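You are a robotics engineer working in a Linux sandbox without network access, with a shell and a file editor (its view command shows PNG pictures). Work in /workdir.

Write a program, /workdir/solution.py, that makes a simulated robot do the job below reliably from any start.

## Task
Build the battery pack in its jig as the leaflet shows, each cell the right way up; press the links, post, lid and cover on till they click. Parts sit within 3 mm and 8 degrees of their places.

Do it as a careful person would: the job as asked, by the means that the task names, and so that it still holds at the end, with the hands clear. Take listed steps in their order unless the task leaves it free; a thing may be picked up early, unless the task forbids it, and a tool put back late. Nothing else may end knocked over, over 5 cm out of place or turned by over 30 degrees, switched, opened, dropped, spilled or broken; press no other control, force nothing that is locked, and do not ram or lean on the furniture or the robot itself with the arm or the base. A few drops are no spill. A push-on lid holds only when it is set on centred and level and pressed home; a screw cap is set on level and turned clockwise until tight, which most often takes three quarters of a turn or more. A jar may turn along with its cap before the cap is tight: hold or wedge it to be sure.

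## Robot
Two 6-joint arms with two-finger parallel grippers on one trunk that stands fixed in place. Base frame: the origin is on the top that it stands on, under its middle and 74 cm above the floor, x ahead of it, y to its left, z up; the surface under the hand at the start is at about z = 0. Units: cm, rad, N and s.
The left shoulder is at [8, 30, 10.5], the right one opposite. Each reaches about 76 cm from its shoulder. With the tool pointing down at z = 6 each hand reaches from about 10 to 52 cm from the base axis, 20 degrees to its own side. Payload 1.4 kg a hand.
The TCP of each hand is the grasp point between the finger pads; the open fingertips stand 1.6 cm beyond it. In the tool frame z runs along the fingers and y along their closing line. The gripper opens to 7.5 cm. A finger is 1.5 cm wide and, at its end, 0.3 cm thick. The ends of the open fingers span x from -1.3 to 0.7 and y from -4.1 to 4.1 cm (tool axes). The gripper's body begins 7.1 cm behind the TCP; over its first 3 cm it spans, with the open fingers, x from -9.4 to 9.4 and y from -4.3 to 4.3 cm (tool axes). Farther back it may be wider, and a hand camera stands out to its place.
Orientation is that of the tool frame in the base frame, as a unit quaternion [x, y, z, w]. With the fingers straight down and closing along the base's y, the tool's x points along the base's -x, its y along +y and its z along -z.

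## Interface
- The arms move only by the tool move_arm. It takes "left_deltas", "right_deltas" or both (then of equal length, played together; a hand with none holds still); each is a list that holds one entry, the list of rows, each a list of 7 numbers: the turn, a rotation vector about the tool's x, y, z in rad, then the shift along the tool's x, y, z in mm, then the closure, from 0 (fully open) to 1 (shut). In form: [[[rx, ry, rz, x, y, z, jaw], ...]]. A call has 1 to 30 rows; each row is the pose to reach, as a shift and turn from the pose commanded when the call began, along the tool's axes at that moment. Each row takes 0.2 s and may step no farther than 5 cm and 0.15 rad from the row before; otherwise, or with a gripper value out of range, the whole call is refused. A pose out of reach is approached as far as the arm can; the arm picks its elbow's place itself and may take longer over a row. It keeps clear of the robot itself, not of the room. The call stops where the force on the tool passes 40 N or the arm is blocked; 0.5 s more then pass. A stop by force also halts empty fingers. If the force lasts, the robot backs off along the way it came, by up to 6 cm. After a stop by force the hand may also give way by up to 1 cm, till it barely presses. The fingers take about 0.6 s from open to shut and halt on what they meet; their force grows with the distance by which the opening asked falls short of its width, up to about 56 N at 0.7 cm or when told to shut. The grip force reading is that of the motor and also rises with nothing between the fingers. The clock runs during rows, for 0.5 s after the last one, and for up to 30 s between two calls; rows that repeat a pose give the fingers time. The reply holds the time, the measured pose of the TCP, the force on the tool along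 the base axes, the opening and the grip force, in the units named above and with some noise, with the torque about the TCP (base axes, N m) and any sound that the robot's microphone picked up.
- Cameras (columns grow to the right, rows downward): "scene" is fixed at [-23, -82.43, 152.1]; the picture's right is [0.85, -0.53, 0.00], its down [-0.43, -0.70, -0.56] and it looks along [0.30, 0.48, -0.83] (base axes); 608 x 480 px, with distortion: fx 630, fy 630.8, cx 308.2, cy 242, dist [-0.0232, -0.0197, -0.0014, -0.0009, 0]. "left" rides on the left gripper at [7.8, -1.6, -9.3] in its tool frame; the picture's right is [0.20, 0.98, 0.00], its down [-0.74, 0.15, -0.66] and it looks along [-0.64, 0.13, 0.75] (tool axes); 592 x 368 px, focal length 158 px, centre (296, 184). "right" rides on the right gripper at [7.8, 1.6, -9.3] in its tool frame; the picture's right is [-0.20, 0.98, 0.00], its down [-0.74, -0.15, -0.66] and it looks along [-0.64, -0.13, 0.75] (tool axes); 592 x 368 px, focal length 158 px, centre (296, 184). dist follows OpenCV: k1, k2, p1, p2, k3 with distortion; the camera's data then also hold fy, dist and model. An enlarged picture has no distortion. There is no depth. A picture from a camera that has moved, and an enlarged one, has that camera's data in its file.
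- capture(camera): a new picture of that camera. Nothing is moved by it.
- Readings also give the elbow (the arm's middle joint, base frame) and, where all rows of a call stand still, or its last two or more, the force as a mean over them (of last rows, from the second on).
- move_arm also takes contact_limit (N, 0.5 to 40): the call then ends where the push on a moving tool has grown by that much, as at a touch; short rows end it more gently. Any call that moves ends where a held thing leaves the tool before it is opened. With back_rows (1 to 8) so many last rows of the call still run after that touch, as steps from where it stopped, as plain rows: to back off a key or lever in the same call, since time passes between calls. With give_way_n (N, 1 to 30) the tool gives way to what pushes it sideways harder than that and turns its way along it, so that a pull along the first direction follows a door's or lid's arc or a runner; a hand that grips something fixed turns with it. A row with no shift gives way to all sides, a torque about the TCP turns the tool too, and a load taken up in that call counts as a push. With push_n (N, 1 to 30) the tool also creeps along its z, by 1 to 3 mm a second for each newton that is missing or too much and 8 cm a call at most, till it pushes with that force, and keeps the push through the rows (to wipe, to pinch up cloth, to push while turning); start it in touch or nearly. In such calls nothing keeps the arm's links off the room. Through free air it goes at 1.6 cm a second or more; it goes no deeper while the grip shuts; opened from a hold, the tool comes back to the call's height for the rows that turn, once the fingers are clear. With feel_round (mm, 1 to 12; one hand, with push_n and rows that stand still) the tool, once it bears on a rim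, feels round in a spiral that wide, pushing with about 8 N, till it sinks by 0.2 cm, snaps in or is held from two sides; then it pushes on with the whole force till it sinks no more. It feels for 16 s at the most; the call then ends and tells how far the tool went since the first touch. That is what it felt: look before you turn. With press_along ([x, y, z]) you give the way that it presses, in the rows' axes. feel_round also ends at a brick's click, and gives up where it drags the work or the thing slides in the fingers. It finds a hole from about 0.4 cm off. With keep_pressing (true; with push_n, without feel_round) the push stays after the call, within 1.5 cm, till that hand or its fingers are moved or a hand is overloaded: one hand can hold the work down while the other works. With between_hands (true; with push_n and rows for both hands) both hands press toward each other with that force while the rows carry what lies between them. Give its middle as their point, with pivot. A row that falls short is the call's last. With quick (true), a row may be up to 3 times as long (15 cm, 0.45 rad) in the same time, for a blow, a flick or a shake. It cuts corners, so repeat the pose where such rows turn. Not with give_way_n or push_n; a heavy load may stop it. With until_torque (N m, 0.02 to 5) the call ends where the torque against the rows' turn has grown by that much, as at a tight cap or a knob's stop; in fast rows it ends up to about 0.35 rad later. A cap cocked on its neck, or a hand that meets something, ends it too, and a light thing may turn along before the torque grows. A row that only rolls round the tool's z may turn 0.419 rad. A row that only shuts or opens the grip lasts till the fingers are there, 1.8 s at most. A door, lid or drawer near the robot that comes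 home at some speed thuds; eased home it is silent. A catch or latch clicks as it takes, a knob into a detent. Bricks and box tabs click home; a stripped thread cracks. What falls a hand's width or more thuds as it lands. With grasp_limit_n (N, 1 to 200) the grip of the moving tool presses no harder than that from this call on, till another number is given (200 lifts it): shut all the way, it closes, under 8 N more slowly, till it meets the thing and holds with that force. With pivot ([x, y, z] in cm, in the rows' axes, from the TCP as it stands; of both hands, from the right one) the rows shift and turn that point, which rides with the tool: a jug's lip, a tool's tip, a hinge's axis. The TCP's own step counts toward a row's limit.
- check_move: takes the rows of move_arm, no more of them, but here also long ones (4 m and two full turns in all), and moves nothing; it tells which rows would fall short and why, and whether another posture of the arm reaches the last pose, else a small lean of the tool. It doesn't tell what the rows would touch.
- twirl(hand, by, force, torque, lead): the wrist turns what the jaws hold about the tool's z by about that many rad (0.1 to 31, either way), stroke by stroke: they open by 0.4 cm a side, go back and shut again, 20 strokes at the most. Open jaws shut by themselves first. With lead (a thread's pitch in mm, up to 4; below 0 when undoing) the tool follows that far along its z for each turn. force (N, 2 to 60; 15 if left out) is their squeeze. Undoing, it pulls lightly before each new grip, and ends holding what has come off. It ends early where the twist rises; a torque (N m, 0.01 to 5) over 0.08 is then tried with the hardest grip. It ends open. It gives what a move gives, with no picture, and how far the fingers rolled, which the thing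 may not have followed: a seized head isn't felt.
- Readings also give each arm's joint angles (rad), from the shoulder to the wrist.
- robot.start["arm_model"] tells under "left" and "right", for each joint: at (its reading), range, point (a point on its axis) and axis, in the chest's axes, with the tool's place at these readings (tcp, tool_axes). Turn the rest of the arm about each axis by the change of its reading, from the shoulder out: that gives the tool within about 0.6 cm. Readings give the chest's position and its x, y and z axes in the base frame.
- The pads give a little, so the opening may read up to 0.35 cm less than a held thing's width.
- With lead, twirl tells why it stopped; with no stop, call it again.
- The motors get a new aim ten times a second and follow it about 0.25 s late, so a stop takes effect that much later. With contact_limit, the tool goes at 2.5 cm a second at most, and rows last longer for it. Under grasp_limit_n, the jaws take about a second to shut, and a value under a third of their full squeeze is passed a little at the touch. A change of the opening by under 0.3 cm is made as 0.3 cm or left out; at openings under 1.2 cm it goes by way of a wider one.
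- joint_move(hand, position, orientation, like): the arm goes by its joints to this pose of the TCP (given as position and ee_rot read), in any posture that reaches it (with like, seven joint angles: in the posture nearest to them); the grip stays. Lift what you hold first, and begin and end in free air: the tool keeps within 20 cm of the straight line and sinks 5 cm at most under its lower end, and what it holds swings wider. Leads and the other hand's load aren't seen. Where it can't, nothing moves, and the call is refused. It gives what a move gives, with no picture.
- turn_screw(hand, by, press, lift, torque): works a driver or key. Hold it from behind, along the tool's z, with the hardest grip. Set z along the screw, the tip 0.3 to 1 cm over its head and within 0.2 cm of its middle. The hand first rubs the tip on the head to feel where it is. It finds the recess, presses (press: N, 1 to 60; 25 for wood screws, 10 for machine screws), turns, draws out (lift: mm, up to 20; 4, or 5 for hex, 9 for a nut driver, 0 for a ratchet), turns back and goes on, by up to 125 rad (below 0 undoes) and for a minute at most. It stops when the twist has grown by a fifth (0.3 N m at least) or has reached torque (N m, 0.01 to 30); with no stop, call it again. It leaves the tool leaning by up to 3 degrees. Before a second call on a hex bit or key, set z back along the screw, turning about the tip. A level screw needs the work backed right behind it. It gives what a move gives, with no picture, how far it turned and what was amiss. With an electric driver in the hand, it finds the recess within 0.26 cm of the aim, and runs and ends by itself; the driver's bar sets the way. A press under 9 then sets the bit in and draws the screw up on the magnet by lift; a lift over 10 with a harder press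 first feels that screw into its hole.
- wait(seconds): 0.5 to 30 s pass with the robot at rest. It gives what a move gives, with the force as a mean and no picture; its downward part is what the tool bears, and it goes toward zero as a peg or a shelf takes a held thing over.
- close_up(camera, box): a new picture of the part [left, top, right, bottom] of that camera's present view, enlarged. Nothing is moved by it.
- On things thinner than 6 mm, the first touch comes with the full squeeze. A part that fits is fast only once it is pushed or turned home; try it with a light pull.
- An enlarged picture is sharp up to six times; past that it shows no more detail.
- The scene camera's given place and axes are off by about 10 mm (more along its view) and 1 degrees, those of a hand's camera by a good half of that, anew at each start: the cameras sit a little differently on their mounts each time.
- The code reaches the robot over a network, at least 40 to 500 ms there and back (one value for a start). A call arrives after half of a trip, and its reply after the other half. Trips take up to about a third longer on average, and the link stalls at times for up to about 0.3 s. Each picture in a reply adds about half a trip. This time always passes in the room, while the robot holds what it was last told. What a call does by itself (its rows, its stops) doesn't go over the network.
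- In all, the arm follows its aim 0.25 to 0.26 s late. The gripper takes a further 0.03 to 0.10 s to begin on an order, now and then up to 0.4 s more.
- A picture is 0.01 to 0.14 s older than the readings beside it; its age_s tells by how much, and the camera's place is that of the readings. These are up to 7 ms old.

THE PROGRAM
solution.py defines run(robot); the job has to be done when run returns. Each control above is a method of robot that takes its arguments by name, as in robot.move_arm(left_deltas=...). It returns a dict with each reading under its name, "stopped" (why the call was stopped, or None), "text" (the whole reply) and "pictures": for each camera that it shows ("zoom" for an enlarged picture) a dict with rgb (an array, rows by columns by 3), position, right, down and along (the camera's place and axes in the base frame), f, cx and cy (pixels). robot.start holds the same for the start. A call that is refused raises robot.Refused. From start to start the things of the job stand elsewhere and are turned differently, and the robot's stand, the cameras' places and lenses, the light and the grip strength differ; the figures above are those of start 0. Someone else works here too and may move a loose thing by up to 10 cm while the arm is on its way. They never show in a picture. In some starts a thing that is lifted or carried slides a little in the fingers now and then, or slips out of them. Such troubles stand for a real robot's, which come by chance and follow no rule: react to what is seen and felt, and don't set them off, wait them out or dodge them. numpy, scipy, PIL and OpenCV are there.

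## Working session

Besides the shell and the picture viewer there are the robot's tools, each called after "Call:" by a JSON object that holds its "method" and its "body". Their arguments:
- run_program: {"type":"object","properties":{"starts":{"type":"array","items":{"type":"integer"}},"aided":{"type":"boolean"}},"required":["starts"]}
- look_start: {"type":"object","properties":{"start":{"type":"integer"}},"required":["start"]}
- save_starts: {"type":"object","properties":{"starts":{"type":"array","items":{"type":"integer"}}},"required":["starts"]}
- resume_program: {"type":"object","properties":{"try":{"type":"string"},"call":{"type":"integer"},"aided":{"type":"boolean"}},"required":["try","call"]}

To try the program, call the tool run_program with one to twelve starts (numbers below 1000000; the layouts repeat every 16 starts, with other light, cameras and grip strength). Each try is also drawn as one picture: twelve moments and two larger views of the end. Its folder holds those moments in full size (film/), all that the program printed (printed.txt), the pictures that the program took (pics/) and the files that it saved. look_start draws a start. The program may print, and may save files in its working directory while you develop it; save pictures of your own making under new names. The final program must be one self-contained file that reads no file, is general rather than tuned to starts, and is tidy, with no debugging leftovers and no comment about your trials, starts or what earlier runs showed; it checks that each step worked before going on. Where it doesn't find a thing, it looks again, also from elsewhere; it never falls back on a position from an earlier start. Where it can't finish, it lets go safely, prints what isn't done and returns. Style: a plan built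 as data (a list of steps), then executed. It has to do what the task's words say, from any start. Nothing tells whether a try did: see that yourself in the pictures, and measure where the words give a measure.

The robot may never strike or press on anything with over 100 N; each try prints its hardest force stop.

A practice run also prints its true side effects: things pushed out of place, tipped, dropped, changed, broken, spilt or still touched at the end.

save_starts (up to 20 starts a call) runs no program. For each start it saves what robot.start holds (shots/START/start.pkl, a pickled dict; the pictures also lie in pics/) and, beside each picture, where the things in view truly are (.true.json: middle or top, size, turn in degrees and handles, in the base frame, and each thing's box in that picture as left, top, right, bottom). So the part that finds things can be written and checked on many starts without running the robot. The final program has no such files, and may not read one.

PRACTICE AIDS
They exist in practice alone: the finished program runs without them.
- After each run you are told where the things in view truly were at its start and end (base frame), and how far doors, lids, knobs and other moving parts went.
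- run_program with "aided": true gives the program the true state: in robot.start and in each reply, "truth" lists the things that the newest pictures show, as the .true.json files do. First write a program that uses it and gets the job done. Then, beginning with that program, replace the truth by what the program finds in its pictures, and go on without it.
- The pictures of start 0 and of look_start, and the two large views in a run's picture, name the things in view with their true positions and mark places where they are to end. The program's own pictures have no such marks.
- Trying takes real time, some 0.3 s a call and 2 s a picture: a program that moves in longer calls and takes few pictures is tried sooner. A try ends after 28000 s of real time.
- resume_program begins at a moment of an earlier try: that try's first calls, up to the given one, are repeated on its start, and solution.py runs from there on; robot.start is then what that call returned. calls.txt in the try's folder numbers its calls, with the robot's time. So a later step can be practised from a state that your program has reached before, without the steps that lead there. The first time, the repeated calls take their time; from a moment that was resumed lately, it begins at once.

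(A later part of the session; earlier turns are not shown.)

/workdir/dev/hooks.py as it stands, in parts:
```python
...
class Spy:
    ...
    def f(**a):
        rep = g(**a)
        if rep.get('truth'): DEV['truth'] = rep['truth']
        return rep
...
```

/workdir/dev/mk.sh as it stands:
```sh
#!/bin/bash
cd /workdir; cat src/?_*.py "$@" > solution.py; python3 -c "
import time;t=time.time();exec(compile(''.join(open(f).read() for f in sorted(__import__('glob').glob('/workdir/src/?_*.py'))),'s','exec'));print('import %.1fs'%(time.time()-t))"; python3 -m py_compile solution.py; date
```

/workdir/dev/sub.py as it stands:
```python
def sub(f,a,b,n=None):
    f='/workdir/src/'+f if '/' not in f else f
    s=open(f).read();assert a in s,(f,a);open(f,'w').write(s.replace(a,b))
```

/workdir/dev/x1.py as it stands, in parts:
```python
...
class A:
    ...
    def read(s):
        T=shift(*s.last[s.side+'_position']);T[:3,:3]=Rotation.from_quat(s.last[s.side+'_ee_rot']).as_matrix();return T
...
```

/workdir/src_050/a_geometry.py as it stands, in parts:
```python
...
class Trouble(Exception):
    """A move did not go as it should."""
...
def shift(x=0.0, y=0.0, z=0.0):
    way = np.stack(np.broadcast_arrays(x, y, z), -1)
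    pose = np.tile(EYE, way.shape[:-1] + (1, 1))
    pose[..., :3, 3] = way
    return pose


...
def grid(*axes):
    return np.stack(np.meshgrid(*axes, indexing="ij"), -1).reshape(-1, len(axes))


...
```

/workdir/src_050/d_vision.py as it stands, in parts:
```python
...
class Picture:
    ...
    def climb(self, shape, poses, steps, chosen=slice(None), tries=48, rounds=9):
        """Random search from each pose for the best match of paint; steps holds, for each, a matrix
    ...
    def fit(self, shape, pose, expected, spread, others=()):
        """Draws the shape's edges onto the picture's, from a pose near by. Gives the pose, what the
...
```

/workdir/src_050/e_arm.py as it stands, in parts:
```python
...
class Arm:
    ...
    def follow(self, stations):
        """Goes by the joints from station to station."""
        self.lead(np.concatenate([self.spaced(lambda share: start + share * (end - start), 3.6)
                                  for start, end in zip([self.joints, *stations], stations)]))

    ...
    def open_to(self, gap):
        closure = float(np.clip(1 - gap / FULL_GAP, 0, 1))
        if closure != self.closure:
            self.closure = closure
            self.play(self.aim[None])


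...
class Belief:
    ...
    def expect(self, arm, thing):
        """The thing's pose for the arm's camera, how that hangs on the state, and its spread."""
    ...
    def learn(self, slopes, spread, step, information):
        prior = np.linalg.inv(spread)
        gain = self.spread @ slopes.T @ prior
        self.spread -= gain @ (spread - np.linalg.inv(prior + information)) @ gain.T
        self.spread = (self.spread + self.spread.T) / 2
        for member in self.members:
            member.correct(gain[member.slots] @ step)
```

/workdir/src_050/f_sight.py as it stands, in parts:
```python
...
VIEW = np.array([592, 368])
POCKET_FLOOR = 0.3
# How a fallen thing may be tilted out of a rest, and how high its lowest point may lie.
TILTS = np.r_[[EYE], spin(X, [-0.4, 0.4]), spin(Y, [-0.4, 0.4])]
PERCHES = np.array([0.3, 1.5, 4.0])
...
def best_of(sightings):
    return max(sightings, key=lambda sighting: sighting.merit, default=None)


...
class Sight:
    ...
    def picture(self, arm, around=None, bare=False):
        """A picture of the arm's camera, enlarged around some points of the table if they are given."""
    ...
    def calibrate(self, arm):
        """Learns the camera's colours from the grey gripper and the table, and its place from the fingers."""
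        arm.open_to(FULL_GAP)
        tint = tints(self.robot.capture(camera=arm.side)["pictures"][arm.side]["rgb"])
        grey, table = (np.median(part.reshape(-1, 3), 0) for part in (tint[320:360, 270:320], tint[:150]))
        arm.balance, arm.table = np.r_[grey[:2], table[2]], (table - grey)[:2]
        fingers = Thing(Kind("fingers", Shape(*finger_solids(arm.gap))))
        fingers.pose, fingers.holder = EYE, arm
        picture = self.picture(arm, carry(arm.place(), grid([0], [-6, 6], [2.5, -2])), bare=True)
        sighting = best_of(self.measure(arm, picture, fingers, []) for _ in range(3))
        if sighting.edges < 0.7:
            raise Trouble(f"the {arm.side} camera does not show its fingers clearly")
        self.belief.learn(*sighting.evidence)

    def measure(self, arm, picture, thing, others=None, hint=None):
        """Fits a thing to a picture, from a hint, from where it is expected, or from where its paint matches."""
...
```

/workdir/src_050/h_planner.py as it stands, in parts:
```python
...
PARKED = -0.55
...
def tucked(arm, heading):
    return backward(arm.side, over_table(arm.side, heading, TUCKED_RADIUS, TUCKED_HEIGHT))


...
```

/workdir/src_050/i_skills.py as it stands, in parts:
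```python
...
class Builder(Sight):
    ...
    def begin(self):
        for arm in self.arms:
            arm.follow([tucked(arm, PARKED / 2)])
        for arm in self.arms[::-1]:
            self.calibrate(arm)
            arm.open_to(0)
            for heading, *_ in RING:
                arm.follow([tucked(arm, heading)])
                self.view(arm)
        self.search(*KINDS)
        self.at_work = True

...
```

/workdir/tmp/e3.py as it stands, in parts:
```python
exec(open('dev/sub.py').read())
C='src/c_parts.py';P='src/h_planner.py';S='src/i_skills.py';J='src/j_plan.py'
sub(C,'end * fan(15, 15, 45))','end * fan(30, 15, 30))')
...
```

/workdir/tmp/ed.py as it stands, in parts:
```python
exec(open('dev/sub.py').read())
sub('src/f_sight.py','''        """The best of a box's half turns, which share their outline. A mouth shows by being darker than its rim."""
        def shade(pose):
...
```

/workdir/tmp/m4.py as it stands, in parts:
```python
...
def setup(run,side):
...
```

```bash
cd /workdir && cat > tmp/e1.py <<'EOF'
exec(open('dev/sub.py').read())
sub('src/f_sight.py','''        """Learns the camera's colours from the grey gripper and the table, and its place from the fingers."""
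''','''        """Learns the camera's colours from the grey gripper and the table, and its place from the fingers;
        tells whether they showed clearly."""
''')
sub('src/f_sight.py','''        sighting = best_of(self.measure(arm, picture, fingers, []) for _ in range(3))
        if sighting.edges < 0.7:
            raise Trouble(f"the {arm.side} camera does not show its fingers clearly")
        self.belief.learn(*sighting.evidence)
''','''        expected, _, spread = self.belief.expect(arm, fingers)
        fits = [picture.fit(fingers.shape, expected @ shift(*way), expected, spread) for way in CAMERA_SHIFTS]
        sighting = self.measure(arm, picture, fingers, [], max(fits, key=lambda fit: fit[2])[0])
        if sighting.edges > 0.7:
            self.belief.learn(*sighting.evidence)
        return sighting.edges > 0.7
''')
sub('src/f_sight.py','''POCKET_FLOOR = 0.3
''','''POCKET_FLOOR = 0.3
CAMERA_SHIFTS = grid(*[np.linspace(-1.2, 1.2, 5)] * 3)
''')
sub('src/i_skills.py','''            self.calibrate(arm)
            arm.open_to(0)
''','''            for heading in (PARKED / 2, 0.1, 0.5, PARKED):
                arm.follow([tucked(arm, heading)])
                if self.calibrate(arm):
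                    break
            else:
                raise Trouble(f"the {arm.side} camera does not show its fingers clearly")
            arm.open_to(0)
''')
EOF
python3 tmp/e1.py; awk 'length>120 {print FILENAME": "FNR}' src/*.py
cat > tmp/m5.py <<'EOF'
import sys;part=int(sys.argv[1])
exec(open('tmp/m4.py').read())
runs=[r for r in sorted(glob.glob('runs/0[2-5]*')) if os.path.exists(r+'/out.txt') and 'fingers' in open(r+'/out.txt').read(3000) and r>'runs/027']
for run in runs[part::2]:
    for side in ('right','left'):
        old=[l for l in open(run+'/out.txt') if ' %s fingers'%side[0] in l]
        if not old: continue
        old=max(old,key=lambda l:l.split()[4]);e0=float(old.split()[4][1:]);s0=np.array(old.split('[')[1].strip(' ]\n').split(),float)
        try: w,arm,f,p=setup(run,side)
        except Exception as e: print(run,e);continue
        t=time.process_time();exp,_,sp=w.belief.expect(arm,f)
        fits=[p.fit(f.shape,exp@shift(*way),exp,sp) for way in CAMERA_SHIFTS]
        s=w.measure(arm,p,f,[],max(fits,key=lambda fit:fit[2])[0]);st=s.evidence[2]*[57.3,57.3,57.3,10,10,10]
        print(run,side,'old %.2f new %.2f hits %d diff %.2f t%.1f'%(e0,s.edges,sum(x[2]>s.edges-.03 for x in fits),np.abs(st-s0)[3:].max(),time.process_time()-t),st[3:],flush=True)
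EOF
(timeout 400 python3 tmp/m5.py 0 > tmp/o1.txt & timeout 400 python3 tmp/m5.py 1 > tmp/o2.txt; wait); cat tmp/o1.txt tmp/o2.txt | wc -l; cat tmp/o1.txt tmp/o2.txt | awk '$6<0.88 || $8<4 || $10>0.3'; head -3 tmp/o1.txt
```

```text
200
runs/027_start49 right old 0.99 new 0.99 hits 12 diff 0.34 t3.8 [-0.801  3.012  6.592]
runs/029_start64 left old 0.77 new 0.82 hits 1 diff 0.17 t3.3 [ -2.49    2.208 -12.007]
runs/029_start69 left old 0.94 new 0.96 hits 3 diff 0.26 t3.9 [ 5.929 -4.904 -3.498]
runs/029_start75 right old 0.98 new 0.97 hits 2 diff 0.09 t4.8 [  8.404   4.133 -10.591]
runs/033_start64 left old 0.83 new 0.83 hits 1 diff 0.01 t3.3 [ -2.479   2.208 -12.024]
runs/033_start66 right old 0.99 new 0.99 hits 12 diff 0.31 t3.3 [ 1.534 -1.13   2.67 ]
runs/033_start66 left old 0.97 new 0.97 hits 7 diff 0.32 t4.6 [2.023 8.147 8.414]
runs/033_start72 right old 0.99 new 0.97 hits 3 diff 0.13 t3.7 [ 6.358  6.675 -6.887]
runs/033_start72 left old 0.93 new 0.94 hits 3 diff 0.16 t3.5 [ 5.716 -1.716 -8.032]
runs/034_start85 left old 0.92 new 0.92 hits 2 diff 0.00 t4.0 [-2.665 -3.486 -3.871]
runs/034_start87 left old 0.79 new 0.80 hits 5 diff 0.16 t5.9 [11.653  5.162 -0.178]
runs/034_start89 right old 0.86 new 0.85 hits 7 diff 0.01 t4.5 [6.01  2.6   0.517]
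runs/034_start93 left old 0.97 new 0.97 hits 3 diff 0.01 t3.5 [ -3.034   0.506 -13.124]
runs/035_start103 left old 0.88 new 0.87 hits 6 diff 0.13 t2.8 [-4.097  0.913 -9.138]
runs/041_start1613 right old 0.93 new 0.93 hits 2 diff 0.00 t3.7 [ 3.108  4.431 -2.677]
runs/041_start1620 left old 0.97 new 0.97 hits 3 diff 0.01 t3.1 [-1.264  1.501 -3.123]
runs/048_start1657 right old 0.97 new 0.98 hits 3 diff 0.16 t4.0 [ 5.659  1.908 -7.448]
runs/050_start1672 right old 0.96 new 0.96 hits 2 diff 0.01 t3.3 [-2.557 -1.978 -4.866]
runs/027_start51 left old 0.82 new 0.85 hits 1 diff 0.08 t3.2 [ 6.889 -3.347 -6.263]
runs/027_start56 left old 0.85 new 0.90 hits 0 diff 0.14 t3.3 [  0.404  -8.384 -12.736]
runs/029_start72 right old 0.97 new 0.97 hits 3 diff 0.09 t3.9 [ 6.353  6.684 -6.871]
runs/029_start72 left old 0.91 new 0.93 hits 3 diff 0.08 t3.2 [ 5.717 -1.72  -8.034]
runs/029_start74 left old 0.98 new 0.99 hits 3 diff 0.21 t4.0 [-3.189  2.359  7.631]
runs/033_start75 right old 0.97 new 0.97 hits 2 diff 0.13 t3.4 [  8.404   4.131 -10.589]
runs/034_start86 left old 0.91 new 0.91 hits 3 diff 0.00 t4.3 [ 1.503 -3.789 -4.218]
runs/035_start119 left old 0.82 new 0.82 hits 5 diff 0.01 t5.0 [ 1.276 -1.331  8.412]
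runs/036_start111 left old 0.99 new 0.98 hits 7 diff 0.35 t3.5 [-12.354   3.533   6.717]
runs/041_start1612 right old 0.99 new 0.99 hits 3 diff 0.00 t4.5 [ 4.383 -0.337  2.258]
runs/041_start1614 left old 0.92 new 0.92 hits 3 diff 0.00 t3.9 [-4.148 -2.976  0.938]
runs/041_start1625 right old 0.96 new 0.96 hits 3 diff 0.01 t3.4 [-6.894 -2.42  -3.819]
runs/041_start1625 left old 0.94 new 0.94 hits 2 diff 0.00 t3.3 [ 4.261  1.787 -4.92 ]
runs/044_start1645 left old 0.95 new 0.97 hits 0 diff 0.12 t3.5 [  3.453  -3.625 -10.538]
runs/048_start1656 right old 0.96 new 0.95 hits 1 diff 0.01 t3.8 [-2.015 -2.588 -7.39 ]
runs/048_start1656 left old 0.96 new 0.96 hits 1 diff 0.00 t3.7 [ 2.48  -4.192 -4.014]
runs/048_start1660 right old 0.93 new 0.93 hits 1 diff 0.01 t6.5 [ 2.377  2.336 -6.112]
runs/048_start1660 left old 0.85 new 0.85 hits 2 diff 0.00 t3.8 [ 5.49   1.122 -7.12 ]
runs/027_start49 right old 0.99 new 0.99 hits 12 diff 0.34 t3.8 [-0.801  3.012  6.592]
runs/027_start49 left old 0.98 new 0.98 hits 18 diff 0.26 t3.2 [-5.671  2.926 -0.913]
runs/027_start55 right old 0.97 new 0.97 hits 9 diff 0.11 t3.9 [-3.869 -0.2   -0.694]
```

```bash
cd /workdir && cat > tmp/m6.py <<'EOF'
import sys;part=int(sys.argv[1])
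exec(open('tmp/m4.py').read())
runs=[r for r in sorted(glob.glob('runs/0[2-5]*')) if os.path.exists(r+'/out.txt') and 'fingers' in open(r+'/out.txt').read(3000) and r>'runs/027']
for run in runs[part::2]:
    for side in ('right','left'):
        old=[l for l in open(run+'/out.txt') if ' %s fingers'%side[0] in l]
        if not old: continue
        old=max(old,key=lambda l:l.split()[4]);e0=float(old.split()[4][1:]);s0=np.array(old.split('[')[1].strip(' ]\n').split(),float)
        try: w,arm,f,p=setup(run,side)
        except Exception as e: print(run,e);continue
        t=time.process_time();exp,_,sp=w.belief.expect(arm,f)
        starts=exp@shift(z=np.linspace(-2,2,21))
        starts=p.climb(f.shape,starts,np.tile(np.diag([0,0,0,.55,.55,0]),(21,1,1)))[0]
        fits=[p.fit(f.shape,st,exp,sp) for st in starts]
        s=w.measure(arm,p,f,[],max(fits,key=lambda fit:fit[2])[0]);st=s.evidence[2]*[57.3,57.3,57.3,10,10,10]
        print(run,side,'old %.2f new %.2f hits %d diff %.2f t%.1f'%(e0,s.edges,sum(x[2]>s.edges-.05 for x in fits),np.abs(st-s0)[3:].max(),time.process_time()-t),st[3:],flush=True)
EOF
(timeout 500 python3 tmp/m6.py 0 > tmp/o1.txt & timeout 500 python3 tmp/m6.py 1 > tmp/o2.txt; wait); cat tmp/o1.txt tmp/o2.txt | wc -l; cat tmp/o1.txt tmp/o2.txt | awk '$6<0.85 || $8<4 || $10>0.4'; head -3 tmp/o1.txt; cat tmp/o1.txt tmp/o2.txt | awk '{print $8}' | sort -n | uniq -c | tr '\n' ';'
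```

```text
216
runs/029_start64 left old 0.77 new 0.82 hits 10 diff 0.17 t2.3 [ -2.496   2.206 -12.01 ]
runs/033_start64 left old 0.83 new 0.83 hits 12 diff 0.01 t2.5 [ -2.478   2.204 -12.023]
runs/034_start87 left old 0.79 new 0.80 hits 18 diff 0.16 t3.0 [11.655  5.165 -0.176]
runs/050_start1676 left old 0.51 new 0.97 hits 11 diff 7.82 t2.5 [-5.46   3.126 11.762]
runs/035_start119 left old 0.82 new 0.82 hits 17 diff 0.01 t3.1 [ 1.274 -1.331  8.414]
runs/027_start49 right old 0.99 new 0.99 hits 21 diff 0.34 t3.4 [-0.801  3.01   6.59 ]
runs/027_start49 left old 0.98 new 0.97 hits 21 diff 0.26 t3.3 [-5.671  2.924 -0.914]
runs/027_start55 right old 0.97 new 0.97 hits 21 diff 0.11 t5.2 [-3.87  -0.201 -0.691]
      2 10;      1 11;      7 12;      7 13;      2 14;     11 15;      6 16;      6 17;     14 18;     12 19;     20 20;    128 21;
```

```bash
cd /workdir && cat > tmp/e1.py <<'EOF'
exec(open('dev/sub.py').read())
sub('src/f_sight.py','''        fits = [picture.fit(fingers.shape, expected @ shift(*way), expected, spread) for way in CAMERA_SHIFTS]
''','''        starts = expected @ shift(z=np.linspace(-2, 2, 15))
        sideways = np.tile(np.diag([0, 0, 0, 0.55, 0.55, 0]), (len(starts), 1, 1))
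        starts = picture.climb(fingers.shape, starts, sideways)[0]
        fits = [picture.fit(fingers.shape, start, expected, spread) for start in starts]
''')
sub('src/f_sight.py','''CAMERA_SHIFTS = grid(*[np.linspace(-1.2, 1.2, 5)] * 3)
''','')
EOF
python3 tmp/e1.py; awk 'length>120 {print FILENAME": "FNR}' src/*.py
for r in 1674 1679 1684 1687 1680 1681; do echo "== $r"; grep -n -E "RECOVER|TEXT|STUCK|NONE" runs/050_start$r/out.txt | cut -c1-100; grep -c NEXT_MOVE runs/050_start$r/out.txt; done; grep -c NEXT_MOVE runs/050_*/out.txt; grep -h END runs/050_*/out.txt
```

```text
== 1674
209:RECOVER 1
827:RECOVER 2
830:RECOVER 3
39
== 1679
248:TEXT t: 264.6 / left_position: [25.04, 30.17, 8.11] / left_ee_rot: [0.21, 0.973, -0.016, 0.097] 
250:RECOVER 1
792:RECOVER 2
795:RECOVER 3
39
== 1684
314:TEXT t: 348.7 / left_position: [8.24, 17.96, 6.48] / left_ee_rot: [0.578, 0.794, 0.08, -0.172] /
316:RECOVER 1
547:RECOVER 2
839:RECOVER 3
842:RECOVER 4
43
== 1687
351:EASE cell 2.23 STUCK
356:EASE cell 2.26 STUCK
361:EASE cell 2.26 STUCK
367:EASE cell 2.26 STUCK
372:EASE cell 2.25 STUCK
376:EASE cell 2.80 STUCK
384:EASE cell 2.76 STUCK
392:EASE cell 2.22 STUCK
400:EASE cell 2.79 STUCK
406:EASE cell 2.23 STUCK
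408:RECOVER 1
876:RECOVER 2
879:RECOVER 3
41
== 1680
815:EASE cover 0.61 STUCK
838:RECOVER 1
841:RECOVER 2
44
== 1681
143:EASE base 0.78 STUCK
148:EASE base 0.73 STUCK
155:EASE base 0.77 STUCK
441:EASE cell 2.65 STUCK
717:EASE link 0.51 STUCK
742:NEXT_MOVE NONE cpu 16.2/144
743:NEXT_MOVE NONE cpu 15.8/159
898:RECOVER 1
901:RECOVER 2
43
runs/050_start1672/out.txt:44
runs/050_start1673/out.txt:41
runs/050_start1674/out.txt:39
runs/050_start1675/out.txt:43
runs/050_start1676/out.txt:0
runs/050_start1677/out.txt:42
runs/050_start1678/out.txt:38
runs/050_start1679/out.txt:39
runs/050_start1680/out.txt:44
runs/050_start1681/out.txt:43
runs/050_start1684/out.txt:43
runs/050_start1687/out.txt:41
END real 1617 cpu 176
END real 1479 cpu 135
END real 1593 cpu 146
END real 1530 cpu 162
END real 185 cpu 33
END real 1353 cpu 134
END real 1346 cpu 121
END real 1487 cpu 136
END real 1952 cpu 173
END real 1790 cpu 202
END real 1470 cpu 147
END real 1650 cpu 165
```

```bash
cd /workdir && sed -n '312,430p' runs/050_start1687/out.txt | grep -v "^  P" | cut -c1-190; sed -n '345,408p' runs/050_start1687/out.txt | cut -c1-130 | head -40; echo; sed -n '196,222p' runs/050_start1674/out.txt | cut -c1-170; echo; sed -n '515,575p' runs/050_start1684/out.txt | cut -c1-170
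```

```text
EASE cell -0.01 in
  M 150 l base e0.83 p0.76 OK (28.65 2.35 0.33 y-84.3 t0.3) step [-0.07  0.04 -0.06 -0.23 -0.11  0.01]
  M 151 l cell e0.88 p0.79 OK (30.24 -0.23 0.70 y-84.2 t0.3) step [-0.62  0.26 -0.    0.01  0.13  0.58]
INSPECT plus-up cell 4 cpu 0.4/71
ACCOMPLISH plus-up cell 4 ============================== cpu 6.9/71
  M 152 l rack e0.78 p0.85 OK (30.80 27.87 0.01 y95.9 t0.3) step [ 0.41 -0.15  0.02  0.99  2.8  -0.22]
  M 153 l cell e0.94 p0.78 OK (15.52 31.78 0.05 y3.6 t0.1) step [-0.02 -0.05  0.02  0.17 -0.14  0.5 ]
VIEW missing  cpu 1.0/72
NEXT_MOVE left cell (15.52 31.79 0.00 y3.6 t0.0) w2.2 tool [16.06 32.02  4.51] tilt 36  drop 0.00 final False cpu 7.3/80
  M 154 l rack e0.78 p0.81 OK (30.91 27.72 0.06 y95.8 t0.1) step [ 0.25  0.13 -0.02 -0.67  1.91  0.23]
VIEW missing  cpu 0.6/80
  M 155 l cell e0.92 p0.79 OK (15.53 31.75 0.03 y3.6 t0.1) step [-0.11  0.02  0.02 -0.   -0.34  0.22]
  M 156 l cell e0.97 p0.90 OK (15.87 31.76 2.84 y23.8 t1.2) step [-0.07  0.15  0.   -0.86 -0.02  0.53]
NEXT_MOVE left cell (15.87 31.76 2.83 y23.8 t1.2) w2.2 tool [28.32 -2.73  6.9 ] tilt 36 (27.91 -3.18 0.62 y-84.2 t0.4) drop 1.80 final True cpu 0.2/81
  M 157 l base e0.60 p0.64 -- (28.62 2.18 0.35 y-84.3 t0.4) step [-0.04 -0.14 -0.06  1.33 -0.52  0.2 ]
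  M 158 l cell e0.97 p0.88 OK (27.97 -2.86 6.40 y46.0 t0.8) step [ 0.13  1.14  0.01 -0.82  0.05  0.27]
EASE cell 2.23 STUCK
EASE cell 2.26 STUCK
EASE cell 2.26 STUCK
EASE cell 2.26 STUCK
EASE cell 2.25 STUCK
EASE cell 2.80 STUCK
EASE cell 2.76 STUCK
EASE cell 2.22 STUCK
EASE cell 2.79 STUCK
EASE cell 2.23 STUCK
RECOVER 1
NEXT_MOVE left cell (27.78 -3.06 6.59 y45.7 t0.3) w2.2 tool [17.9   8.98  4.46] tilt 35 (17.50 8.50 0.00 y0.0 t0.0) drop 0.00 final False cpu 9.4/92
  M 159 l cell e0.95 p0.88 OK (17.31 8.42 2.96 y49.8 t0.4) step [ 0.11  0.33  0.01 -0.24  0.13 -0.18]
NEXT_MOVE left cell (17.50 8.50 0.00 y50.0 t0.0) w2.2 tool [17.6   8.52  4.69] tilt 6  drop 0.00 final False cpu 0.7/93
VIEW missing  cpu 0.5/94
  M 160 l cell e0.82 p0.81 OK (17.57 8.60 -0.09 y50.0 t0.3) step [ 0.29 -0.19  0.    1.17  0.09 -0.95]
  M 161 l cell e0.85 p0.78 OK (17.69 8.59 3.00 y-169.8 t1.1) step [ 0.95 -0.09 -0.01  0.49  0.71 -0.91]
NEXT_MOVE left cell (17.70 8.59 3.01 y-169.8 t1.0) w2.2 tool [27.84 -3.12  5.31] tilt 6 (27.90 -3.21 0.63 y-84.3 t0.4) drop 0.00 final True cpu 0.3/95
  P l t337.8 n4 [28.26 -2.82  9.75] off [-0.49 -0.61  0.77] w F [ 0.  0. -0.] g2.09 
  P l t339.2 n4 [28.37 -2.76  8.87] off [ 0.56 -0.03 -0.78] w F [-2.  1. -1.] g2.09 
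  P l t340.6 n4 [28.25 -2.84  8.21] off [-0.64 -0.75  1.31] w F [-0. -0.  1.] g2.09 
  P l t341.9 n4 [28.25 -2.74  7.4 ] off [-0.57  0.16 -0.05] w F [-0. -0.  0.] g2.09 
  P l t342.9 n2 [28.19 -2.82  7.28] off [-1.19 -0.59  5.27] w F [1. 0. 4.] g2.09 
  P l t347.3 n19 [28.14 -2.8   7.31] off [-1.69 -0.38  5.63] c F [-1.  2.  2.] g2.09 
EASE cell 2.23 STUCK
  P l t348.0 n1 [28.29 -2.75  7.77] off [-0.19  0.08 -0.42] w F [-2.  1. -1.] g2.09 
  P l t349.4 n4 [28.19 -2.84  7.32] off [-1.2  -0.8   3.47] w F [1. 1. 3.] g2.09 
  P l t350.4 n2 [28.23 -2.8   7.3 ] off [-0.79 -0.42  5.48] w F [0. 0. 4.] g2.09 
  P l t354.7 n19 [28.21 -2.78  7.34] off [-0.98 -0.22  5.86] c F [0. 0. 3.] g2.09 
EASE cell 2.26 STUCK
  P l t355.5 n1 [28.4  -2.75  7.8 ] off [-0.8   0.09 -0.36] w F [-3.  1. -2.] g2.09 
  P l t356.9 n4 [28.22 -2.82  7.33] off [-2.6  -0.63  3.28] w F [-1.  0.  2.] g2.09 
  P l t357.8 n2 [28.39 -2.72  7.29] off [-0.96  0.38  5.43] w F [-4.  2.  2.] g2.09 
  P l t362.2 n19 [28.25 -2.81  7.34] off [-2.3  -0.54  5.89] c F [1. 1. 2.] g2.09 
EASE cell 2.26 STUCK
  P l t363.0 n1 [28.06 -2.85  7.73] off [-0.81 -0.85 -1.06] w F [ 1. -0. -3.] g2.09 
  P l t363.8 n1 [28.22 -2.76  7.88] off [0.81 0.02 0.37] w F [ 3. -2. -1.] g2.09 
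  P l t365.1 n4 [28.1  -2.83  7.31] off [-0.39 -0.71  2.35] w F [-1.  1.  1.] g2.09 
  P l t366.1 n2 [28.26 -2.73  7.3 ] off [1.14 0.27 5.53] w F [2. 0. 3.] g2.09 
  P l t370.4 n19 [28.11 -2.79  7.34] off [-0.28 -0.24  5.9 ] c F [-0.  0.  2.] g2.09 
EASE cell 2.26 STUCK
  P l t371.2 n1 [28.3  -2.64  7.79] off [-0.14 -0.52 -0.53] w F [-3.  1. -0.] g2.09 
  P l t372.6 n4 [28.24 -2.63  7.31] off [-0.72 -0.42  3.25] w F [-2.  1.  2.] g2.09 
  P l t373.5 n2 [28.27 -2.65  7.3 ] off [-0.42 -0.63  5.49] w F [-1.  1.  2.] g2.09 
  P l t377.9 n19 [28.23 -2.73  7.33] off [-0.86 -1.43  5.77] c F [ 1. -1.  2.] g2.09 
EASE cell 2.25 STUCK
  P l t378.8 n1 [28.28 -2.92  7.93] off [-0.26  0.08  1.08] w F [-3.  2. -1.] g2.09 
  P l t380.2 n4 [28.33 -3.11  7.85] off [ 0.15 -1.77  7.14] w F [-0.  0.  3.] g2.09 
  P l t384.6 n19 [28.32 -3.13  7.88] off [ 0.04 -1.97  8.29] c F [ 1. -1.  2.] g2.09 
EASE cell 2.80 STUCK
  P l t385.4 n1 [28.45 -2.71  8.51] off [-0.61 -1.45  1.34] w F [-0. -1. -3.] g2.09 
  P l t386.2 n1 [28.69 -2.58  8.47] off [ 1.75 -0.16  0.97] w F [ 2. -2.  0.] g2.09 
  P l t386.9 n1 [28.42 -2.62  8.37] off [-0.95 -0.57 -0.07] w F [ 1. -0.  0.] g2.09 
  P l t387.7 n1 [28.59 -2.53  8.32] off [ 0.78  0.33 -0.6 ] w F [-3.  1. -0.] g2.09 
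  P l t389.1 n4 [28.46 -2.69  7.82] off [-0.47 -1.24  3.07] w F [-2.  0.  1.] g2.09 
  P l t390.4 n4 [28.57 -2.65  7.82] off [ 0.64 -0.85  7.98] w F [1. 0. 4.] g2.09 
  P l t394.8 n19 [28.48 -2.73  7.84] off [-0.3  -1.7   8.17] c F [ 1. -1.  1.] g2.09 
EASE cell 2.76 STUCK

  M 122 l cell e0.83 p0.67 OK (24.19 28.08 0.15 y16.0 t0.0) step [-0.05 -0.05  0.01 -1.06  0.62  1.23]
  M 123 l cell e0.91 p0.79 OK (40.98 27.11 -0.17 y-13.0 t0.1) step [ 0.15  0.   -0.01 -0.14 -0.18 -1.69]
  M 124 l cell e0.76 p0.60 OK (23.56 32.21 0.18 y1.0 t0.3) step [-0.1  -0.2   0.01  0.04 -0.04 -0.97]
  M 125 l cell e0.75 p0.63 askew OK (23.54 32.22 0.16 y100.0 t0.3) step [-0.17  1.87  0.02 -0.53  0.11 -1.36]
  M 126 l cell e0.76 p0.60 askew OK (23.55 32.21 0.16 y-48.0 t0.4) step [-0.03 -0.05 -0.01  0.09 -0.02  0.04]
  M 127 l cell e0.32 p0.18 askew -- (23.13 32.61 0.98 y147.7 t16.6) step [-3.17  9.   -0.    0.37 -2.33 -8.72]
  M 128 l cell e0.76 p0.59 askew OK (23.55 32.22 0.16 y136.8 t0.2) step [-0.02 16.81 -0.02 -7.73 -0.   -6.24]
VIEW missing  cpu 3.7/56
  M 129 l cell e0.92 p0.77 OK (40.99 27.11 -0.10 y-13.0 t0.1) step [ 0.08 -0.02 -0.   -0.2   0.37 -0.79]
  P l t202.3 n2 [40.96 27.    7.72] off [-0.18 -0.78  0.43] w F [2. 0. 2.] g3.73 
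  P l t204.5 n5 [41.05 27.15  4.73] off [0.67 0.73 0.57] w F [ 0. -0.  1.] g3.73 
  P l t205.9 n1 [41.01 27.19  4.64] off [ 2.02 -1.35  5.3 ] c F [-0. -0.  1.] g0.00 
  P l t207.3 n1 [41.01 27.2   4.63] off [ 2.02 -1.25  5.2 ] c F [-1.  0.  2.] g3.70 
RECOVER 1
  P l t208.4 n1 [41.   27.18  4.64] off [-0.1  -0.19  0.1 ] c F [-0.  1. -1.] g3.70 
  P l t209.4 n1 [40.94 27.14  7.65] off [-0.54 -0.42  0.1 ] w F [-0.  1. -2.] g3.70 
  P r t210.4 n1 [ 22.96 -43.9   17.17] off [-0.09  0.31 -0.3 ] c F [-0. -0. -0.] g1.36 
NEXT_MOVE left cell (24.11 28.13 0.05 y16.0 t0.0) w2.2 tool [24.11 28.14  4.75] tilt 0  drop 0.00 final False cpu 2.8/60
  P l t216.2 n9 [24.1  28.2  11.77] off [-0.1   0.68  0.24] w F [2. 0. 1.] g3.70 
  M 130 l rack e0.98 p0.90 OK (27.61 24.41 0.01 y99.4 t0.2) step [-0.08 -0.06  0.01  0.43 -0.24 -0.08]
  M 131 l cell e0.85 p0.76 OK (37.28 20.86 -0.09 y-14.5 t0.2) step [ 0.11 -0.17 -0.01  1.77 -1.25 -0.9 ]
  M 132 l cell e0.15 p0.16 -- (34.73 20.65 1.10 y4.5 t90.1) step [ 7.95  0.08  0.    0.18  4.35 -1.12]
  M 133 l cell e0.16 p0.15 -- (34.73 21.05 1.09 y-4.2 t90.1) step [-8.04  0.08 -0.    0.28 -2.65 -0.07]
  M 134 l cell e0.92 p0.70 OK (24.28 28.09 0.15 y16.0 t0.1) step [-0.07  0.06 -0.01  1.51 -0.9   1.06]
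  M 135 l cell e0.00 p-0.91 -- (40.97 27.09 -0.02 y-13.0 t0.1) step [-0.  0.  0.  0.  0.  0.]
  M 136 l cell e0.87 p0.75 OK (23.60 32.20 0.21 y1.0 t0.2) step [-0.07 -0.07  0.    0.02  0.32 -0.64]
  M 137 l cell e0.78 p0.75 OK (35.09 31.34 -0.10 y5.8 t0.2) step [ 0.   -0.16  0.01  1.08  0.02 -0.98]

  P l t617.8 n1 [25.97 17.26 11.89] off [ 0.39 -1.77 -1.45] c F [ 1. -0.  1.] g3.71 
  M 161 l rack e0.99 p0.99 OK (28.58 17.71 0.09 y100.4 t0.3) step [-0.05  0.13  0.06 -0.58 -0.44  0.23]
VIEW missing  cpu 1.2/98
  M 162 l cell e0.94 p0.71 OK (25.90 17.26 4.57 y-1.5 t179.9) step [ 0.01 -0.08  0.01  0.18 -0.03  0.12]
  P l t620.6 n2 [25.92 17.54  7.78] off [-1.38  0.07 -1.57] w F [-0. -0.  2.] g3.71 
  P l t622.4 n4 [26.13 17.64  4.82] off [ 0.71  1.12 -1.13] w F [-0.  0.  1.] g3.71 
  P l t623.4 n1 [26.12 17.63  4.8 ] off [ 1.45 -0.66  3.57] c F [-1. -0.  1.] g2.12 
  P l t625.0 n5 [26.   17.78  7.9 ] off [-1.16  1.5   0.98] w F [ 0.  1. -3.] g2.12 
  M 163 l cell e0.85 p0.73 OK (25.83 17.45 7.65 y58.6 t179.4) step [-0.23 -0.41 -0.    0.53  0.08  0.42]
NEXT_MOVE left cell (25.83 17.45 7.65 y58.5 t179.4) w2.2 tool [ 30.27 -12.59   7.02] tilt 18 (30.41 -12.93 4.95 y-79.8 t180.0) drop 1.80 final True cpu 0.2/98
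  P l t630.4 n18 [ 30.18 -12.58  11.37] off [-0.91  0.02  1.3 ] w F [-3.  6. -3.] g2.12 
  M 164 l base e0.86 p0.44 OK (28.21 -7.98 0.41 y-80.0 t0.2) step [ 0.2  -0.14 -0.22  1.32  0.11  0.54]
  M 165 l cell e0.83 p0.80 OK (30.33 -12.86 11.06 y110.5 t179.4) step [ 0.01 -0.06 -0.    0.01 -0.06  0.03]
  P l t632.0 n1 [ 30.36 -12.68  11.05] off [ 0.87 -0.79  2.97] w F [ 0.  0. -1.] g2.12 
  P l t632.9 n1 [ 30.2  -12.7   10.66] off [-0.75 -0.97 -0.94] w F [ 1. -3. -0.] g2.12 
  P l t633.7 n1 [ 30.41 -12.47  10.58] off [ 1.31  1.38 -1.76] w F [ 5. -6.  2.] g2.12 
  P l t634.5 n1 [ 30.18 -12.63  10.71] off [-0.98 -0.28 -0.43] w F [0. 0. 0.] g2.12 
  P l t635.4 n1 [ 30.44 -12.51  10.93] off [1.67 0.93 1.71] w F [ 1. -2.  1.] g2.12 
  P l t636.9 n4 [ 30.12 -12.55   9.89] off [-1.6   0.52 -2.4 ] w F [-3.  5. -3.] g2.12 
  P l t638.3 n4 [ 30.38 -12.48   9.12] off [1.04 1.25 0.33] w F [ 3. -6.  2.] g2.12 
  P l t639.7 n4 [ 30.18 -12.55   8.27] off [-0.98  0.52 -0.5 ] w F [ 3. -5.  1.] g2.12 
  P l t641.1 n4 [ 30.41 -12.53   7.45] off [ 1.31  0.74 -0.25] w F [-0.  0. -0.] g2.12 
  P l t642.1 n2 [ 30.23 -12.56   6.87] off [-0.47  0.49 -0.33] w F [ 2. -3.  1.] g2.12 
EASE cell 1.64 in
  P l t642.9 n1 [ 30.31 -12.6    6.86] off [ 0.79 -0.4  -0.08] c F [ 1. -1. -0.] g2.12 
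  P l t643.9 n1 [ 30.28 -12.57   6.85] off [ 0.5  -0.19 -0.15] c F [-1.  2. -0.] g2.81 
  P l t645.5 n5 [ 30.4  -12.55  10.08] off [1.16 0.24 2.33] w F [-2.  6. -3.] g2.81 
  P l t646.4 n1 [ 30.63 -12.75  14.02] off [ 2.52 -2.23  8.04] w F [-4.  7. -3.] g2.81 
  M 166 l base e0.37 p-0.96 -- (28.46 -7.83 0.39 y-79.6 t0.2) step [ 0.13 -0.1   0.3   0.12  2.88  0.27]
  M 167 l jig e0.42 p0.29 -- (28.44 -7.79 -0.04 y-79.7 t0.2) step [ 0.23 -0.01  0.05 -0.02  3.09 -0.14]
  M 168 l cell e0.86 p0.50 OK (30.79 -13.30 6.12 y-79.8 t179.0) step [  0.44   0.84  -0.11   4.09  -3.13 -11.52]
TROUBLE in inspect the cell sits too high
RECOVER 2
  P l t648.6 n1 [ 30.31 -12.48  13.38] off [-0.7   1.18 -4.64] c F [-2.  3. -2.] g2.81 
  P r t649.5 n1 [ 25.38 -40.73  17.45] off [-0.31  0.49  0.2 ] c F [-3.  1. -1.] g2.81 
NEXT_MOVE right cell (30.48 -13.02 5.91 y-38.2 t179.7) w2.2 tool [ 30.4  -12.96   6.3 ] tilt 6  drop 0.00 final False cpu 0.4/101
  P r t650.8 n1 [ 25.4  -40.74  17.46] off [-0.11  0.4   0.31] c F [-2.  1. -1.] g2.81 
  P l t659.3 n35 [23.   41.06 17.17] off [ 0.75  0.09 -0.04] c F [0. 0. 1.] g2.81 
  P r t669.8 n45 [ 30.52 -12.94  13.27] off [ 1.5  -0.15  4.52] c F [1. 0. 0.] g2.81 
  P r t670.6 n1 [ 30.51 -12.93  13.27] off [ 0.66 -0.18  4.74] c F [ 1. -0.  0.] g3.67 
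VIEW missing  cpu 0.4/102
  M 169 r cell e0.99 p0.86 askew OK (30.46 -13.01 5.14 y-38.2 t178.0) step [-0.46  1.73  0.   -0.24  0.01  7.64]
  M 170 r cell e0.94 p0.92 OK (30.43 -12.97 5.01 y-2.4 t179.9) step [-0.11  0.   -0.    0.01  0.35 -0.36]
ACCOMPLISH minus-up cell 5 ============================== cpu 7.2/103
NEXT_MOVE right link (33.61 -42.21 0.00 y102.9 t0.0) w1.6 tool [ 33.61 -42.21   2.  ] tilt 0  drop 0.00 final False cpu 0.2/103
  P r t673.1 n1 [ 30.52 -12.92  13.21] off [ 0.57 -0.18  4.54] c F [ 1. -0.  1.] g3.10 
  P r t686.4 n58 [ 33.46 -42.08   8.95] off [-0.6   1.14  4.46] c F [ 2. -0.  1.] g3.10 
VIEW missing  cpu 0.3/104
  M 171 r link e1.00 p0.85 OK (33.61 -42.29 0.30 y102.7 t0.6) step [-0.4   0.41 -0.2  -0.8   0.23  2.99]
  M 172 r link e0.99 p0.85 OK (33.61 -42.29 0.30 y102.7 t0.5) step [ -0.24   0.43 -26.34   3.48   5.01   3.04]
  P r t688.7 n2 [ 33.37 -42.35   5.06] off [-1.54 -0.88  0.48] w F [1. 0. 1.] g3.10 
  P r t690.7 n5 [ 33.59 -42.09   1.91] off [ 0.6   1.77 -1.05] w F [-0. -1.  1.] g3.10 
  P r t691.5 n1 [ 33.57 -42.2    2.03] off [0.42 0.67 0.14] w F [ 4. -2.  0.] g3.10 
  P r t692.5 n1 [ 33.56 -42.19   2.08] off [ 0.69  0.79 -1.7 ] c F [ 1. -1. -1.] g1.51 
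  P r t694.1 n5 [ 33.64 -42.19   5.23] off [ 0.83 -0.01  1.45] w F [ 0.  0. -2.] g1.51 
  M 173 r link e0.92 p0.85 OK (33.69 -42.22 3.21 y-77.2 t0.4) step [-0.49  0.05  0.02 -0.38 -0.13  0.29]
NEXT_MOVE right link (33.69 -42.22 3.21 y-77.2 t0.4) w1.6 tool [29.24 -6.34  7.01] tilt 1 (29.23 -6.31 4.97 y-79.8 t0.0) drop 0.00 final True cpu 0.0/105
  P r t705.9 n49 [29.25 -6.33  8.6 ] off [ 2.21 -0.26  4.28] c F [1. 0. 1.] g1.51 
  M 174 r base e0.61 p-0.01 -- (28.18 -7.92 0.38 y-79.8 t0.1) step [-0.1  -0.09  0.02  0.55 -0.23  0.07]
  M 175 r link e0.94 p0.91 OK (29.24 -6.26 6.60 y100.1 t0.2) step [ 0.08 -0.19  0.2  -0.11  0.15  0.1 ]
  P r t707.9 n1 [29.22 -6.43  8.12] off [-0.31 -0.99 -1.16] w F [-1. -3. -0.] g1.51 
```

```bash
cd /workdir && cp -r src src_051 && dev/mk.sh dev/hooks.py
```

```text
import 0.8s
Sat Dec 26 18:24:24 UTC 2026
```

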